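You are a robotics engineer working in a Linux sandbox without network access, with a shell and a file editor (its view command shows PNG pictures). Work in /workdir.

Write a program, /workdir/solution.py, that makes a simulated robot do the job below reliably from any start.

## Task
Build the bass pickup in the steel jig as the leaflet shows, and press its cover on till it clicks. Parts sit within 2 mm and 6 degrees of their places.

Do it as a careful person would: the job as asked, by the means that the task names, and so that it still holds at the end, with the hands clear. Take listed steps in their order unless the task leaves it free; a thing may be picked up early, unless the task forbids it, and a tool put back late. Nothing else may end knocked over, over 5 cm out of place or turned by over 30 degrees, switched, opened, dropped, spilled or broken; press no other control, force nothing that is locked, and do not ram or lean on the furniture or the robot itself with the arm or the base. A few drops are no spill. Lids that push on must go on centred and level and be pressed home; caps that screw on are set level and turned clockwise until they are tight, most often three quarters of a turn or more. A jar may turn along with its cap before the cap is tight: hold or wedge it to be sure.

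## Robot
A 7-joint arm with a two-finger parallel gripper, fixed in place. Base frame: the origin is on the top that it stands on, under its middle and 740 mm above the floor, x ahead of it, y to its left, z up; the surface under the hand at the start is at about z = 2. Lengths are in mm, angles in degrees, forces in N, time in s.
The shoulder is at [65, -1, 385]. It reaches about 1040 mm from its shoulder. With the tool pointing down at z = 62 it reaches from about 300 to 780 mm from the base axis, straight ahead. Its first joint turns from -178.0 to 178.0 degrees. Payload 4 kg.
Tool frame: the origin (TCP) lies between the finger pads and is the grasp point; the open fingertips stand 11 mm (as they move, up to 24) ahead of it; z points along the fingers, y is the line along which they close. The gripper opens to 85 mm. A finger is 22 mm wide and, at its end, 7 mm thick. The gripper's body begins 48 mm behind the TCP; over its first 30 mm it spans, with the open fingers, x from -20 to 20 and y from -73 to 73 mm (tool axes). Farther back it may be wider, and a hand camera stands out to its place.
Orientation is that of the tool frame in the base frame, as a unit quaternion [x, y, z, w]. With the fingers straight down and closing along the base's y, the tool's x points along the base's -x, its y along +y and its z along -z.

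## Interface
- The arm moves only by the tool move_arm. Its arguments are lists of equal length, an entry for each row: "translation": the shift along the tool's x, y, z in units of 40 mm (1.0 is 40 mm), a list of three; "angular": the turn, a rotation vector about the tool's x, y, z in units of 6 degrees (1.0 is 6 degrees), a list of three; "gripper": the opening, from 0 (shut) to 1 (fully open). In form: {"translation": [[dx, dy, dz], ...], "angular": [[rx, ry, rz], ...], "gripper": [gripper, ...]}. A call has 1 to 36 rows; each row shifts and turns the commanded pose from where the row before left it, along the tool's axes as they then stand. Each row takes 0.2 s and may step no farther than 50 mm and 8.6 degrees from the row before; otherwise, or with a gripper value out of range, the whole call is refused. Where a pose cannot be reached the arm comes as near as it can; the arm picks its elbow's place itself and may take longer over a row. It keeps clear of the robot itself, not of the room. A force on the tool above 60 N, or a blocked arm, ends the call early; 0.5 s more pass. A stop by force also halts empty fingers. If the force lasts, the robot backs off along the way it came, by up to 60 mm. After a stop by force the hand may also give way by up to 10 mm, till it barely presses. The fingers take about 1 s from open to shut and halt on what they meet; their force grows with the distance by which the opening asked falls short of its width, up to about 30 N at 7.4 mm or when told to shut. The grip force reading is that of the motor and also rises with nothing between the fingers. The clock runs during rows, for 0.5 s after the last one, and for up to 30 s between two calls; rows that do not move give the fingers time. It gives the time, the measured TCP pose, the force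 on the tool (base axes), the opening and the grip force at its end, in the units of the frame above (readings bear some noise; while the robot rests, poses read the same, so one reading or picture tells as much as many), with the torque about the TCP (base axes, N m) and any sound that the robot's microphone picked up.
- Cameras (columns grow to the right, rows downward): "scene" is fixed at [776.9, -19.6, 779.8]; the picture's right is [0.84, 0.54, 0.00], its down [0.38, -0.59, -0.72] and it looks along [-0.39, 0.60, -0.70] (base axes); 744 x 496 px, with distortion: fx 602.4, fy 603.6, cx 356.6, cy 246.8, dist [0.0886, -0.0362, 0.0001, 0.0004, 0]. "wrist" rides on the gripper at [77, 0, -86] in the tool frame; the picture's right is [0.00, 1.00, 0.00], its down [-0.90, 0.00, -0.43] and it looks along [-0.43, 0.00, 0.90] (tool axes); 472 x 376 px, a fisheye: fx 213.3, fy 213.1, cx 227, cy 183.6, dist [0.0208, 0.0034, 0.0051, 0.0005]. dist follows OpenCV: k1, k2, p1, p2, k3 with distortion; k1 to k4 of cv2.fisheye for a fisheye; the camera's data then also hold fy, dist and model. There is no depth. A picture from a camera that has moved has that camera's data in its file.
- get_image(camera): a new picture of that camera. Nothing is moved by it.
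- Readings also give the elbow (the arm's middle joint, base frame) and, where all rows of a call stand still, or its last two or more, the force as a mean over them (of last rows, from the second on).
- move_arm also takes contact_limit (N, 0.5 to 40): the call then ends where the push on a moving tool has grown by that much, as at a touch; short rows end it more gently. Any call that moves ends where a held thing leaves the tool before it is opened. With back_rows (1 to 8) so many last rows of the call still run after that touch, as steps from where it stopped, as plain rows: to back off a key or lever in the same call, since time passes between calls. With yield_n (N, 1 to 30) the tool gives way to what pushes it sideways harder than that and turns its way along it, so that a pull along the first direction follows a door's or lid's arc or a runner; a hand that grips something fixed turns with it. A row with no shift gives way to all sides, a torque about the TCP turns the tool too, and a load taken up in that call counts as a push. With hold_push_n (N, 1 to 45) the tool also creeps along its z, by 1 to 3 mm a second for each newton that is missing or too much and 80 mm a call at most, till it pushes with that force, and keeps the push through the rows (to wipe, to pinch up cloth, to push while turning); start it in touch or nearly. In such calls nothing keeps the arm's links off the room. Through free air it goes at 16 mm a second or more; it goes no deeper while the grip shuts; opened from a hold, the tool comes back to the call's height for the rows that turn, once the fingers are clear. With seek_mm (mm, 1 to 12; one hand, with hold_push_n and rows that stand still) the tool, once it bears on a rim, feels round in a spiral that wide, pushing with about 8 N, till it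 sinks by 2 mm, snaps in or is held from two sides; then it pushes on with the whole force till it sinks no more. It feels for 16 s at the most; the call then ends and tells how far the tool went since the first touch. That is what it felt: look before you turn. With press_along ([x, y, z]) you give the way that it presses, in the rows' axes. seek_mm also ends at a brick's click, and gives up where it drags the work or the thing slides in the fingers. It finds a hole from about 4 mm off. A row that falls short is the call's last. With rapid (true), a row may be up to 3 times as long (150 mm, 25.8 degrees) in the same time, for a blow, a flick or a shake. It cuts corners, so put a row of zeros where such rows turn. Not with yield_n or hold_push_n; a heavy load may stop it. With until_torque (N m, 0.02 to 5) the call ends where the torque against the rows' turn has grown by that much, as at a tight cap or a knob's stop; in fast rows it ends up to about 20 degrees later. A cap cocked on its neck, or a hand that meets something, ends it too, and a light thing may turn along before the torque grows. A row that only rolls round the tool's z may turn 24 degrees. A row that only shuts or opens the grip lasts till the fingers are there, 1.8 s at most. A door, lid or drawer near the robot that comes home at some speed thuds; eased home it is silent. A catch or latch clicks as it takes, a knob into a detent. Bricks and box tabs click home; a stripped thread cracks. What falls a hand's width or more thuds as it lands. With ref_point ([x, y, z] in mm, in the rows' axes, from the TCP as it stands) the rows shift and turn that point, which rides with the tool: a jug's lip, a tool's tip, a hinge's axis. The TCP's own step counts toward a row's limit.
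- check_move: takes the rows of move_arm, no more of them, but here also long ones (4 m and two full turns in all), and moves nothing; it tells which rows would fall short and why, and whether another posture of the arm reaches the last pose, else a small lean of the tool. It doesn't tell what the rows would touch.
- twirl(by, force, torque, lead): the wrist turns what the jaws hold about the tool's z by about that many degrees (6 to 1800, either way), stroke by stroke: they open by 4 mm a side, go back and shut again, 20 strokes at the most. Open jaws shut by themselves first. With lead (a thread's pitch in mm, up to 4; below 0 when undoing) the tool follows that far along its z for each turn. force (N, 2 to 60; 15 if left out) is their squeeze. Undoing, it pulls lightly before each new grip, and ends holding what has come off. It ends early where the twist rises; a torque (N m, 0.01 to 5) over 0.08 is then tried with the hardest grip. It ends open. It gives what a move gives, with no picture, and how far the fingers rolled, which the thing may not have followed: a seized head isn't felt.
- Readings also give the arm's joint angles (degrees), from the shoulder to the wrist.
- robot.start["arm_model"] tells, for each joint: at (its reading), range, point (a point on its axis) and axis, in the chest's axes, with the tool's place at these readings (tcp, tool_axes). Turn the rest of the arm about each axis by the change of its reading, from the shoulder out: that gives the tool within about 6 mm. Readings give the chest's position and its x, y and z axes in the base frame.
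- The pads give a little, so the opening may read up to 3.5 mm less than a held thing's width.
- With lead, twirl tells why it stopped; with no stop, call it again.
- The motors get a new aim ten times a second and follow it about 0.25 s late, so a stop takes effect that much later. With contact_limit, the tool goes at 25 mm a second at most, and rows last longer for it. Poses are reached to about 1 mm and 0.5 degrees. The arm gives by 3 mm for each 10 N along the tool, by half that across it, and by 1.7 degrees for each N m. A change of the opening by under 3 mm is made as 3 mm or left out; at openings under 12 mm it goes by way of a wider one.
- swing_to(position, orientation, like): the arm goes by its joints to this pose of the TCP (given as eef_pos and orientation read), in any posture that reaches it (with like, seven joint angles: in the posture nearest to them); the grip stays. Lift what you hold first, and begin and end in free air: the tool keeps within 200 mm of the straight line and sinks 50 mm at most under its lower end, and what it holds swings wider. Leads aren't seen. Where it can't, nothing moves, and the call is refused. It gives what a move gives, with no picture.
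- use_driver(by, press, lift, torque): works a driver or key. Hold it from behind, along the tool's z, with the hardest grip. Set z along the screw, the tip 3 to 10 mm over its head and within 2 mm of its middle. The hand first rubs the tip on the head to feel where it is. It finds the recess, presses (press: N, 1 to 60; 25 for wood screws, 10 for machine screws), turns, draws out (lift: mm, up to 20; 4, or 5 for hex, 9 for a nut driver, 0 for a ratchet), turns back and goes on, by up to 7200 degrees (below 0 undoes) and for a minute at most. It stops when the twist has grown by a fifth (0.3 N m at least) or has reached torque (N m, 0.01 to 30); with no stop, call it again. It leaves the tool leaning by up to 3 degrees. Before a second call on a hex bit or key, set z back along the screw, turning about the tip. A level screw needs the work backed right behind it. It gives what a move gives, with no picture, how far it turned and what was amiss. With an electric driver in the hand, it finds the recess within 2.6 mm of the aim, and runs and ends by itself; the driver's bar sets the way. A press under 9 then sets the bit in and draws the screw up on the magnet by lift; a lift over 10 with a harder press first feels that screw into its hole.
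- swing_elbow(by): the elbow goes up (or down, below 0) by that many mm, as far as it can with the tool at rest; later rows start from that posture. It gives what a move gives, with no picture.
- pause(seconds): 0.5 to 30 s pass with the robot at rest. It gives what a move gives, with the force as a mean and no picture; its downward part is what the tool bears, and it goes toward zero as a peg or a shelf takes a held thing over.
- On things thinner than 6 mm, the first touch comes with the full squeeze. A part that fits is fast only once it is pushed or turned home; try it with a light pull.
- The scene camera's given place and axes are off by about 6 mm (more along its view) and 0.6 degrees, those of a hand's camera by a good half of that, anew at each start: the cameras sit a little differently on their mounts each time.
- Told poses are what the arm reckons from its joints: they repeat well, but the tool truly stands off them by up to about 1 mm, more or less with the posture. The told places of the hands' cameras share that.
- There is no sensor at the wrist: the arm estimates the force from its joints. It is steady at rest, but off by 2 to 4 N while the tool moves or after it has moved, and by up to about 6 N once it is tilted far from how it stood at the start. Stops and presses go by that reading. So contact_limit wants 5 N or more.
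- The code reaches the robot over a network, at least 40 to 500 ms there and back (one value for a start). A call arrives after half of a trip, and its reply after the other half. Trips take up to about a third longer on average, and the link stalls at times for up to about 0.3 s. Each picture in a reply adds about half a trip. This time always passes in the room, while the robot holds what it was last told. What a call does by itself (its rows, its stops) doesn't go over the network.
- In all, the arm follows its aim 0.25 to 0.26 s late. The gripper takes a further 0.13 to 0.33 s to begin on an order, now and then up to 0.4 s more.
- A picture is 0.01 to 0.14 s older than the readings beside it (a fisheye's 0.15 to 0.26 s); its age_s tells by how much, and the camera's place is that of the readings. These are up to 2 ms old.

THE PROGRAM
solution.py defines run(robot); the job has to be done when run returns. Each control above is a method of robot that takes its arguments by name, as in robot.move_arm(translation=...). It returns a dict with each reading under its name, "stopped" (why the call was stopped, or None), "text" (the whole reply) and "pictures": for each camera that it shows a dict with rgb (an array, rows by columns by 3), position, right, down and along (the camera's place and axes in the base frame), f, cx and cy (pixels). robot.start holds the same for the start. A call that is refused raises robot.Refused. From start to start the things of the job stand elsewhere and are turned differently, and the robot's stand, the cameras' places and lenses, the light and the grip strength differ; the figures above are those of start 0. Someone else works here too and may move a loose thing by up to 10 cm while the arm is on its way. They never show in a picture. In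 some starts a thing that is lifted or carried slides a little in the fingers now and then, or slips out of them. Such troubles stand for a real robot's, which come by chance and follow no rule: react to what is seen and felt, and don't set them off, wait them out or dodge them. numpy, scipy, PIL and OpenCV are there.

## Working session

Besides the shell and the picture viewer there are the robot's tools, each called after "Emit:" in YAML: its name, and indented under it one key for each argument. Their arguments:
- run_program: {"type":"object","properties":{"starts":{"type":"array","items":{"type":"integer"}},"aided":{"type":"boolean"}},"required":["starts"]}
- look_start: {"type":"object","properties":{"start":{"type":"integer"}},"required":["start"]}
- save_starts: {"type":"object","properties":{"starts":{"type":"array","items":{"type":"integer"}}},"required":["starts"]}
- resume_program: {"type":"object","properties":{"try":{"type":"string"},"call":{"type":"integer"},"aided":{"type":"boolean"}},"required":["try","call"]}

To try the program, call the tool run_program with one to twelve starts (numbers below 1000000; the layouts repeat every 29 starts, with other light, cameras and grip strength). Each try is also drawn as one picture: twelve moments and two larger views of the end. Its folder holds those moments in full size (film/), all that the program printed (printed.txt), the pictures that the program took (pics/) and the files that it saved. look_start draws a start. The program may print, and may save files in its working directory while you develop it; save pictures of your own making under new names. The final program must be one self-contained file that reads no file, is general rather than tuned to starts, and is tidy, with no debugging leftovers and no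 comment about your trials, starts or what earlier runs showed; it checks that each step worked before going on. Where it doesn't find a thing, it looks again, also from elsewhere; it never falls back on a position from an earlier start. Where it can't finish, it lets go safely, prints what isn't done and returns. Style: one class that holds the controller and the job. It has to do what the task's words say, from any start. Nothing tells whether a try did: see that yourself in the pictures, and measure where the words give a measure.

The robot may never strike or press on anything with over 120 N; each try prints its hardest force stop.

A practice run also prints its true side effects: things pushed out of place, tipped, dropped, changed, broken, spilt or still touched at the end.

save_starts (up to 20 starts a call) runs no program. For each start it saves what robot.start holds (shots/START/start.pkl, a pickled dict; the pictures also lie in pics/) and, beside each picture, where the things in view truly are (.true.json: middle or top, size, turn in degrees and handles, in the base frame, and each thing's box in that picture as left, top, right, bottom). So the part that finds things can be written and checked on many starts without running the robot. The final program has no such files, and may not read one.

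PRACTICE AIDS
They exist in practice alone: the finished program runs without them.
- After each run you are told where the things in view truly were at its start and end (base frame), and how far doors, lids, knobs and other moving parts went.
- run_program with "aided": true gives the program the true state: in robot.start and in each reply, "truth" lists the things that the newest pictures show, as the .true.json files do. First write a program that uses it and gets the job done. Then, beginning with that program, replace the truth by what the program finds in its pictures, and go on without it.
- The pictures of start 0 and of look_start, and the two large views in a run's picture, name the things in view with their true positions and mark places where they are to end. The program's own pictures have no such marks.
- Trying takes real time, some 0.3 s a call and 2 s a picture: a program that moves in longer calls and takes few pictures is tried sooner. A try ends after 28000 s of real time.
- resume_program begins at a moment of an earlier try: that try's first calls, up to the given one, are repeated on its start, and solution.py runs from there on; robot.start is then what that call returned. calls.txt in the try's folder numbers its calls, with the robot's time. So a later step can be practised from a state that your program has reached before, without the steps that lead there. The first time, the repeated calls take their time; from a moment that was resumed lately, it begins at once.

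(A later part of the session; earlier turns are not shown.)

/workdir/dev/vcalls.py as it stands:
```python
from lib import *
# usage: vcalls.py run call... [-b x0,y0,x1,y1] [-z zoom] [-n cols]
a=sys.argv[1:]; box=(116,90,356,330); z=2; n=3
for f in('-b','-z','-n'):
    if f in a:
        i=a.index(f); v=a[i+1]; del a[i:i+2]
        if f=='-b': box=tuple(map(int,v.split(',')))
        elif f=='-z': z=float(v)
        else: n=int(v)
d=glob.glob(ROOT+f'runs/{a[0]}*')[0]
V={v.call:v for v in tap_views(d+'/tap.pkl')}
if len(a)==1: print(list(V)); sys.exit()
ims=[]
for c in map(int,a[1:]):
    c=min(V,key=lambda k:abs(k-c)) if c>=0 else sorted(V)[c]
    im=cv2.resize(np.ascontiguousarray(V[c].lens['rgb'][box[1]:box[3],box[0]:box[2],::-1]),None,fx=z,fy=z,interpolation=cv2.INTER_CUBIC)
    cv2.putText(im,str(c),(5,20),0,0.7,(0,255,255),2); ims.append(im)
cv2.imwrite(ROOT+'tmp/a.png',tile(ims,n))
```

View /workdir/tmp/a.png

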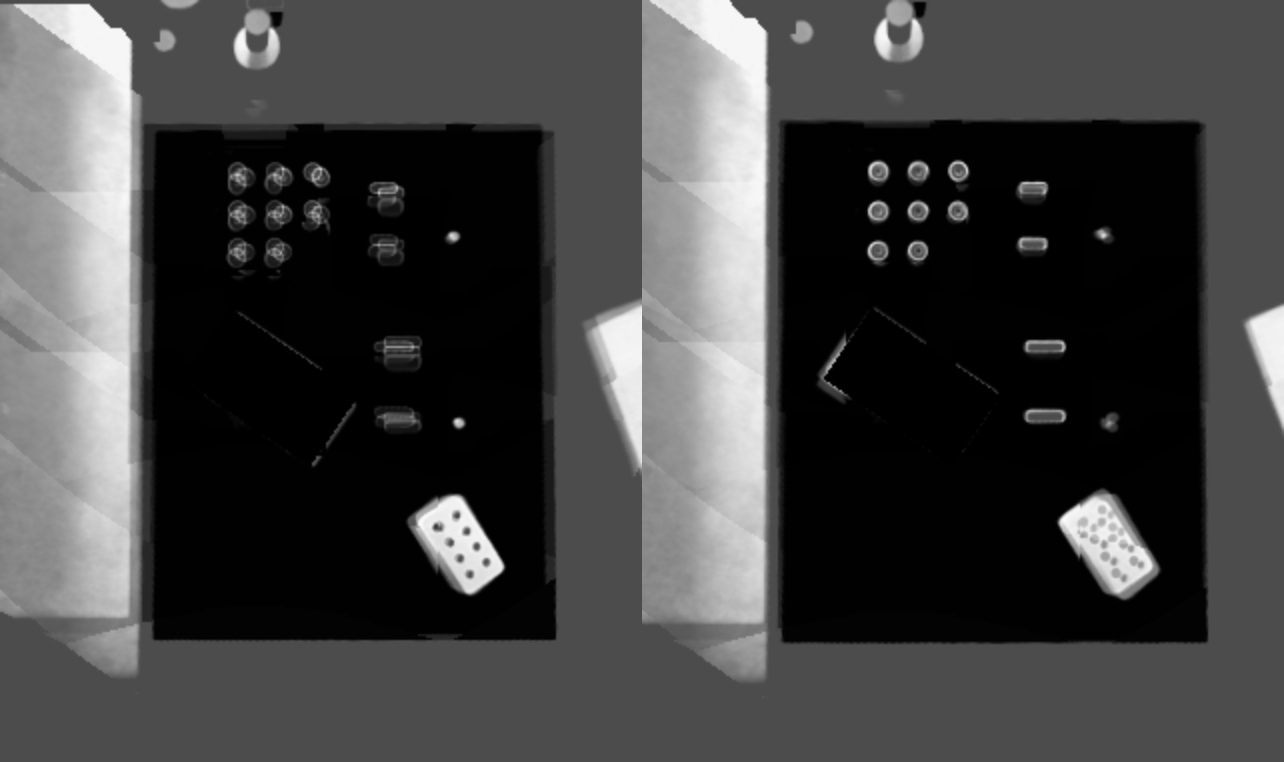

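```bash
cd /workdir && awk '$1>=31 && $1<=38 || $1>=52 && $1<=58 || $1>=72 && $1<=78 || $1>=100 && $1<=105|| $1>=119 && $1<=141' runs/015_start65/dbg.txt | cut -c1-200; echo; awk '$1>=59 && $1<=66 || $1>=80 && $1<=86 || $1>=130 && $1<=141' runs/015_start58/dbg.txt | cut -c1-200
```

```text
31   move 17 [183.11 427.33  78.59] [-0.82  0.22 -0.17 -0.08 -0.19 -0.17] [ 85  53  26  98 -38  48 -48] 64.1 64.8 [-1.1, 1.1, 2.4]   
32  sighted plate 0.86 1.0 [-0.28  0.55  1.1  -0.64 -0.29 -0.07]
32  grasp [  27.31    0.    -19.36   -7.85    0.   -179.83] 65.0 29
33   move 4 [181.64 422.38  46.84] [-0.05 -0.08 -0.27  0.06  0.07 -0.01] [ 93  56  29 101 -36  39 -54] 66.2 64.8 [-0.2, 2.2, 0.9]   
34   move 6 [181.3  420.72  32.95] [ 0.33  0.63  0.33  0.06  0.07 -0.01] [ 93  57  28 101 -37  37 -53] 68.0 64.8 [0.0, 0.6, 2.0]   
35   move 1 [181.36 420.5   32.87] [-0.43 -1.26 -5.63  0.51  0.11  0.12] [ 93  57  28 101 -37  37 -54] 70.4 24.9 [-1.0, 0.6, 1.5]  stopped in row 1: the held thing left the tool; the commande 
36   move 1 [181.36 420.5   32.87] [-0.41 -1.68 -5.58  0.49 -0.11 -0.02] [ 93  57  28 101 -37  37 -53] 71.3 24.9 [-2.2, 0.4, 10.6]   
37   move 1 [181.36 420.5   32.87] [-0.49 -1.52 -5.87  0.49 -0.11 -0.02] [ 93  57  28 101 -37  37 -53] 73.2 65.2 [-0.8, 1.4, 0.5]   
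38   move 6 [182.24 425.83  74.28] [-0.32  0.11  1.6   0.02  0.18  0.01] [ 94  53  30 101 -34  42 -56] 75.2 65.2 [0.4, 0.7, -0.3]   
38 SETBACK the fingers missed the plate
52   move 11 [183.35 428.87  78.77] [ 0.1   0.78  0.49 -0.17  0.08  0.01] [ 54  54 -22  95  13  42  89] 104.8 65.2 [0.7, 2.4, 2.6]   
53  sighted plate 0.85 1.0 [-0.31  0.17  0.81  0.43 -0.36  0.14]
53  grasp [ 27.36   0.   -19.97  -0.     5.    -0.  ] 65.0 32
54   move 4 [182.17 424.7   47.76] [ 0.06  0.56  0.39 -0.04 -0.17 -0.15] [ 65  55 -13  97  18  37  79] 106.8 65.2 [0.3, 0.9, 2.2]   
55   move 6 [181.8  422.69  33.91] [ 0.31  0.12  0.4  -0.04 -0.17 -0.15] [ 65  56 -13  98  19  35  79] 108.8 65.2 [1.7, 0.7, 3.0]   
56   move 1 [181.71 422.72  33.79] [ 0.62  0.71 -1.93 -0.26 -0.08  0.12] [ 65  56 -12  98  18  35  79] 110.8 38.8 [0.0, 2.2, 4.8]   
57   move 1 [181.59 423.04  34.33] [ 0.46  0.09 -1.29 -0.18 -0.06  0.09] [ 65  56 -12  98  18  35  79] 112.7 65.2 [0.8, 2.0, 0.9]   
58   move 6 [182.51 428.8   74.3 ] [-0.49  0.67  0.4  -0.13 -0.04  0.06] [ 64  52 -14  97  17  40  80] 114.6 65.2 [-0.6, -0.2, -0.1]   
58 SETBACK the fingers missed the plate
72   move 14 [233.27 409.01  84.22] [-1.11  0.25  0.6   0.04  0.16 -0.26] [ 81  49  24 103 -33  38 -45] 143.0 65.2 [-0.7, 1.3, 1.5]   
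73  sighted plate 0.89 1.0 [-0.6   0.07  1.21 -0.1   0.11  0.04]
73  grasp [ -29.22    0.    -17.79  -23.49    0.   -178.46] 65.0 24
74   move 4 [233.25 407.02  53.48] [ 0.31  0.37  0.09 -0.04  0.05 -0.32] [ 79  53  21 103 -35  34 -43] 145.0 65.2 [-0.7, 0.8, 1.2]   
75   move 6 [233.13 406.19  39.51] [-0.29 -0.25 -0.29 -0.04  0.05 -0.32] [ 79  54  20 103 -35  33 -42] 146.9 65.2 [0.6, 1.0, 2.4]   
76   move 1 [233.06 406.29  39.6 ] [-0.3  -0.15 -0.3  -0.02  0.02  0.24] [ 79  54  20 103 -35  33 -43] 148.9 52.1 [1.0, 1.1, 2.2]   
77   move 5 [232.98 406.35  64.69] [-0.4   0.63 -0.15 -0.    0.13  0.17] [ 80  51  23 104 -35  36 -43] 150.6 52.1 [-0.3, 1.6, -0.2]   
78   move 16 [447.69 447.66  63.33] [ 0.1  -0.15  0.34  0.4   0.27  0.15] [51 75  6 40 -5 83 32] 154.5 52.1 [-0.9, 0.4, 0.1]   
100   move 12 [450.64 643.28  85.2 ] [-0.44 -0.35 -0.2   0.    0.1   0.09] [51 74 -7 38 -5 57 38] 194.4 26.0 [-1.3, -0.6, 1.3]   
101  sighted lying coil 0.83 1.0 [-2.06 -0.32  9.63 -1.82 -0.12 -0.36]
101  grasp [ -2.18 -28.52   0.   -89.44  11.77 -11.77] 26.0 6
102   move 4 [456.95 641.38  55.39] [-0.73  0.38  0.51  0.2  -0.03  0.16] [51 76 -6 38 -4 54 38] 196.7 26.0 [0.0, 0.8, 3.0]   
103   move 7 [456.43 641.38  39.4 ] [ 2.21  0.76 -9.28  0.2  -0.03  0.16] [51 77 -6 38 -4 53 39] 198.7 26.0 [-0.5, -0.8, 3.5]  stopped in row 7: the force on the tool changed by as much a 
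104   move 1 [456.81 641.27  48.93] [-0.12  0.59 -0.23 -0.19  0.06  0.02] [52 76 -6 39 -4 52 38] 199.6 26.0 [-0.3, -0.4, 3.2]   
105   move 6 [458.25 641.22  88.96] [-0.03 -0.04  0.06 -0.21  0.13  0.  ] [52 73 -6 39 -4 55 38] 201.5 26.0 [-0.8, 0.4, 0.1]   
105 SETBACK the fingers missed the coil
119   move 4 [450.6  616.63  84.27] [ 1.34 -0.67 -0.88  0.09 -0.44 -0.36] [52 74 -6 37 -1 63 36] 226.4 26.4 [0.1, 0.5, 1.8]   
120  sighted lying coil 0.69 1.0 [ 0.1  -0.03 -1.13 -0.17  0.08  0.04]
120  grasp [-29.43 -28.04   0.   -89.75   7.85  -7.85] 26.0 19
121   move 3 [447.84 616.72  55.33] [-0.23 -0.64  0.02  0.24  0.02 -0.18] [52 75 -7 38 -1 59 37] 228.1 26.4 [-0.6, 0.1, 2.6]   
122   move 7 [447.04 616.72  39.35] [-0.02 -0.41  0.58 -0.12  0.02  0.19] [52 77 -7 39 -1 57 36] 230.2 26.4 [0.4, 0.5, 1.6]   
123   move 1 [446.91 616.74  39.19] [ 0.14 -0.2   0.12 -0.    0.1   0.14] [52 77 -7 39 -1 57 36] 231.7 13.1 [0.5, 0.4, 1.6]   
124   move 5 [446.84 616.79  64.16] [ 0.35  0.34 -0.2  -0.    0.07  0.1 ] [52 74 -7 39 -1 59 36] 233.4 13.1 [0.2, 0.6, -1.4]   
124  park [329.39 459.92  42.41] (array([-11.25, -41.46,   0.  ]), np.float64(63.9080037419895)) 0.0
125   move 12 [329.39 459.92  62.41] [ 0.02 -0.26 -0.35  0.04 -0.02  0.08] [105  70  40  90   7  35 -29] 236.6 13.1 [-1.1, 0.9, 0.1]   
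126   elbow [ 89  64  11  89  47  45 -59] 239.1 None
127   move 14 [329.39 459.92  41.41] [ 0.53  0.06 -0.66 -0.07  0.16  0.14] [ 90  66  12  88  47  44 -61] 242.5 13.1 [-0.9, 0.7, 2.7]   
128   move 1 [329.33 460.09  41.59] [-0.02 -0.59  0.54  0.18  0.02 -0.03] [ 89  66  12  88  47  44 -61] 243.8 18.4 [-1.1, 0.9, 1.8]   
129   move 5 [306.15 473.49  71.09] [ 0.16  0.43 -0.14  0.13  0.01 -0.02] [ 91  63  10  87  45  48 -58] 245.5 18.4 [0.0, 1.0, -2.2]   
129 STEP coil 1 245.5
130   move 6 [360.09 475.99  85.67] [-0.35 -0.02  0.37  0.11 -0.2  -0.2 ] [ 46  58 -21  80  24  46 -15] 247.7 33.6 [-1.5, 1.4, 0.0]   
131  sighted coil 0.81 1.0 [-3.25  6.39  0.08 -0.89  0.49  1.35]
131  grasp [  0.    -0.   -24.89   0.     0.    -0.  ] 33.8 14
132   move 4 [352.51 476.84  54.25] [-0.19 -0.49  0.44 -0.1  -0.09  0.08] [ 48  60 -19  80  26  43 -16] 250.2 33.6 [-0.2, 0.2, 1.6]   
133   move 6 [352.7  476.74  40.75] [-0.47  0.26  0.06 -0.1  -0.09  0.23] [ 48  62 -18  80  26  42 -16] 252.1 33.6 [-1.4, 1.5, 2.4]   
134   move 1 [352.7  476.58  40.73] [-0.33  0.18  0.04 -0.07 -0.06  0.16] [ 48  62 -18  80  26  42 -16] 253.6 20.7 [-1.4, 1.4, 2.6]   
135   move 5 [352.7  476.46  65.72] [ 0.14  0.61 -0.27  0.05  0.01  0.11] [ 48  59 -19  80  25  44 -16] 255.3 20.7 [-0.6, 0.8, -1.1]   
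136   move 8 [455.02 416.42  81.85] [ 0.4   0.06  0.44  0.04 -0.23 -0.14] [ 29  64 -30  69  24  58  18] 257.8 20.7 [-1.4, -0.4, 0.7]   
137  hold 0.75 [ 0.94 -0.09 -1.55  0.55  0.68 -0.08]
137  jig 0.78 [1.36 0.47 0.22 0.04 0.01 0.05]
138   move 8 [452.73 414.47  67.02] [-0.02  0.7   0.03  0.44  0.13 -0.15] [ 29  65 -29  69  25  57  18] 260.5 20.7 [-1.2, 0.2, 2.7]   
139  hold 0.72 [ 1.04  0.21 -1.38 -0.6   0.95  0.46]
139  seat coil drop 8.3 gap 10.4 [-1.08  0.72  9.67  0.16  1.08 -0.31]
140   move 3 [454.41 413.7   79.25] [ 0.46  0.24  0.2  -0.1   0.07  0.06] [ 30  65 -29  68  25  59  19] 262.1 20.7 [-1.5, 1.2, -1.9]   
141  hold 0.8 [-0.49 -0.24  0.67  0.76 -0.41 -0.49]
141  jig 0.83 [-0.08  0.16  0.08 -0.01  0.02  0.16]
141  park [344.26 414.78  38.38] (array([-1.41, -0.01,  0.  ]), np.float64(59.958203118599705)) 0.0

59   move 22 [421.87 681.7   94.47] [-0.23 -0.36  0.43  0.02  0.05  0.05] [ 65  71  13  42 -17  51 -40] 106.9 33.9 [-0.8, 0.1, 0.6]   
60  sighted coil 0.72 1.0 [-3.48  0.99 -0.21 -0.3   1.09 -0.59]
60  grasp [  22.91   -3.39  -26.98   30.94  -12.27 -175.48] 33.8 59
61   move 4 [422.97 688.41  62.48] [-0.48  0.15  0.48 -0.02 -0.02 -0.25] [ 65  74  13  41 -17  48 -41] 108.6 33.9 [-0.3, 1.4, 0.2]   
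62   move 6 [422.22 691.36  49.33] [-0.33  0.01  0.8  -0.   -0.13 -0.23] [ 65  76  13  39 -17  48 -41] 110.4 33.9 [0.7, 0.8, -0.9]   
63   move 1 [422.15 691.41  49.08] [-0.54  0.24  0.87 -0.11 -0.11 -0.17] [ 65  76  13  39 -17  48 -41] 111.9 0.0 [0.7, 0.9, 0.0]  stopped in row 1: the held thing left the tool; the commande 
64   move 1 [422.15 691.41  49.08] [-0.36  0.01 -0.09 -0.   -0.09 -0.16] [ 65  76  13  39 -17  48 -41] 112.7 0.0 [0.0, 1.5, -0.1]   
65   move 1 [422.05 691.37  49.09] [-0.16  0.03 -0.05 -0.01  0.05 -0.13] [ 65  76  13  39 -17  48 -41] 114.2 33.9 [0.0, 1.4, -0.2]   
66   move 5 [424.23 682.64  88.07] [-0.12  0.26 -0.64 -0.01  0.03 -0.09] [ 65  71  13  43 -17  49 -40] 115.8 33.9 [0.3, 1.0, 0.0]   
66 SETBACK the fingers missed the coil
80   move 14 [445.58 686.62  79.37] [ 0.18  0.29  0.36  0.11  0.08 -0.06] [ 53  73  -3  45 -20  43 -49] 140.8 34.3 [0.1, 0.7, -1.0]   
81  sighted coil 0.51 1.0 [-5.39  3.81  8.24 -8.17 10.98 -1.36]
81  grasp [  -0.      0.    -24.89   -0.      0.   -180.  ] 33.8 18
82   move 3 [443.71 694.38  57.01] [-0.06 -0.03 -0.75  0.08 -0.17 -0.08] [ 57  73   1  48 -19  35 -53] 142.7 34.3 [-0.9, 1.1, 0.4]   
83   move 6 [444.78 700.09  44.82] [-0.41 -0.07  0.17 -0.    0.15 -0.27] [ 58  75   1  46 -19  36 -54] 144.5 34.3 [0.1, 1.4, 0.1]   
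84   move 1 [444.66 700.15  44.78] [-0.3  -0.18  0.07 -0.    0.11 -0.19] [ 58  75   1  46 -19  35 -54] 145.9 0.0 [0.1, 1.4, 0.1]   
85   move 1 [444.59 700.23  44.79] [-0.19  0.    0.1  -0.    0.07 -0.13] [ 58  75   1  46 -19  35 -54] 147.5 33.9 [0.0, 1.4, 0.1]   
86   move 6 [441.41 683.32  80.87] [-0.32 -0.25 -0.47 -0.    0.05 -0.09] [ 57  69   1  53 -19  34 -53] 149.3 33.9 [0.0, 0.9, 0.4]   
86 SETBACK the fingers missed the coil
130   move 8 [443.56 721.03  78.12] [-0.35 -0.3  -0.42  0.02 -0.07  0.12] [ 52  81 -25  26  14  54  20] 225.7 85.0 [-1.7, 1.6, 0.7]   
131  sighted coil 0.68 1.0 [-0.53 -1.4  -4.82  1.08  1.66 -1.98]
131  grasp [  0.     1.23 -15.84 -15.69  15.69  89.  ] 85.0 127
132   move 4 [441.07 723.91  42.76] [-0.55 -0.05 -0.08  0.23  0.14  0.08] [ 51  81 -24  37  15  40  17] 227.8 85.0 [-0.7, 2.7, -1.1]   
133   move 6 [440.38 724.05  29.28] [-0.24  0.56  0.39 -0.24  0.02 -0.11] [ 51  82 -24  36  15  39  17] 229.6 85.0 [-1.0, 1.2, 0.9]   
134   move 1 [440.54 724.01  29.14] [ 0.52  0.22 -1.39  0.08  0.06 -0.02] [ 51  82 -24  36  15  39  17] 231.2 82.3 [-1.5, 1.7, 2.2]   
135   move 5 [440.62 723.94  54.58] [-0.43  0.48  0.07 -0.03 -0.03 -0.04] [ 51  80 -24  37  15  40  17] 232.8 81.1 [0.3, 1.3, -1.0]   
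135  park [361.03 618.65  33.65] (array([20.  , -0.05,  0.  ]), np.float64(89.84523517512037)) 0.0
136   move 9 [361.03 618.65  53.65] [-0.36 -0.33  0.24 -0.1  -0.05  0.24] [ 48  66 -23  72  21  27  17] 235.3 81.1 [-0.8, 1.3, -0.9]   
137   move 14 [361.03 618.65  32.65] [ 3.83 -0.23 -9.52  0.22  0.11  0.3 ] [ 48  67 -23  71  21  27  17] 238.4 81.1 [-1.2, 1.2, 0.5]  stopped in row 12: the force on the tool changed by as much  
138   move 1 [360.98 618.61  42.9 ] [ 0.23 -0.28  0.19  0.22  0.11  0.3 ] [ 48  67 -23  71  21  27  17] 239.4 85.0 [-1.0, 1.2, -0.5]   
139   move 6 [360.96 618.7   82.87] [-0.19 -0.06 -0.64 -0.02  0.09  0.26] [ 47  63 -24  72  20  30  17] 241.1 85.0 [0.2, 1.4, -0.7]   
139 STEP coil 1 241.1
140   move 13 [361.03 617.44  86.35] [-1.03 -0.65 -0.15 -0.11  0.23 -0.13] [ 64  71   2  42  -2  66 -63] 244.5 33.9 [-0.3, 0.2, -0.4]   
141  sighted coil 0.83 1.0 [-1.04 10.75 -0.31  1.67  0.29 -0.21]
141  grasp [   0.      0.    -24.89    0.      0.   -180.  ] 33.8 15
```

```bash
cd /workdir/dev && python vcalls.py 015_start65 32 53 73 101 120 131 -b 116,60,356,280 -z 2.6 && cp ../tmp/a.png ../tmp/b.png && python vcalls.py 015_start58 60 81 101 116 131 141 -b 116,60,356,280 -z 2.6
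```

```text
(no output)
```

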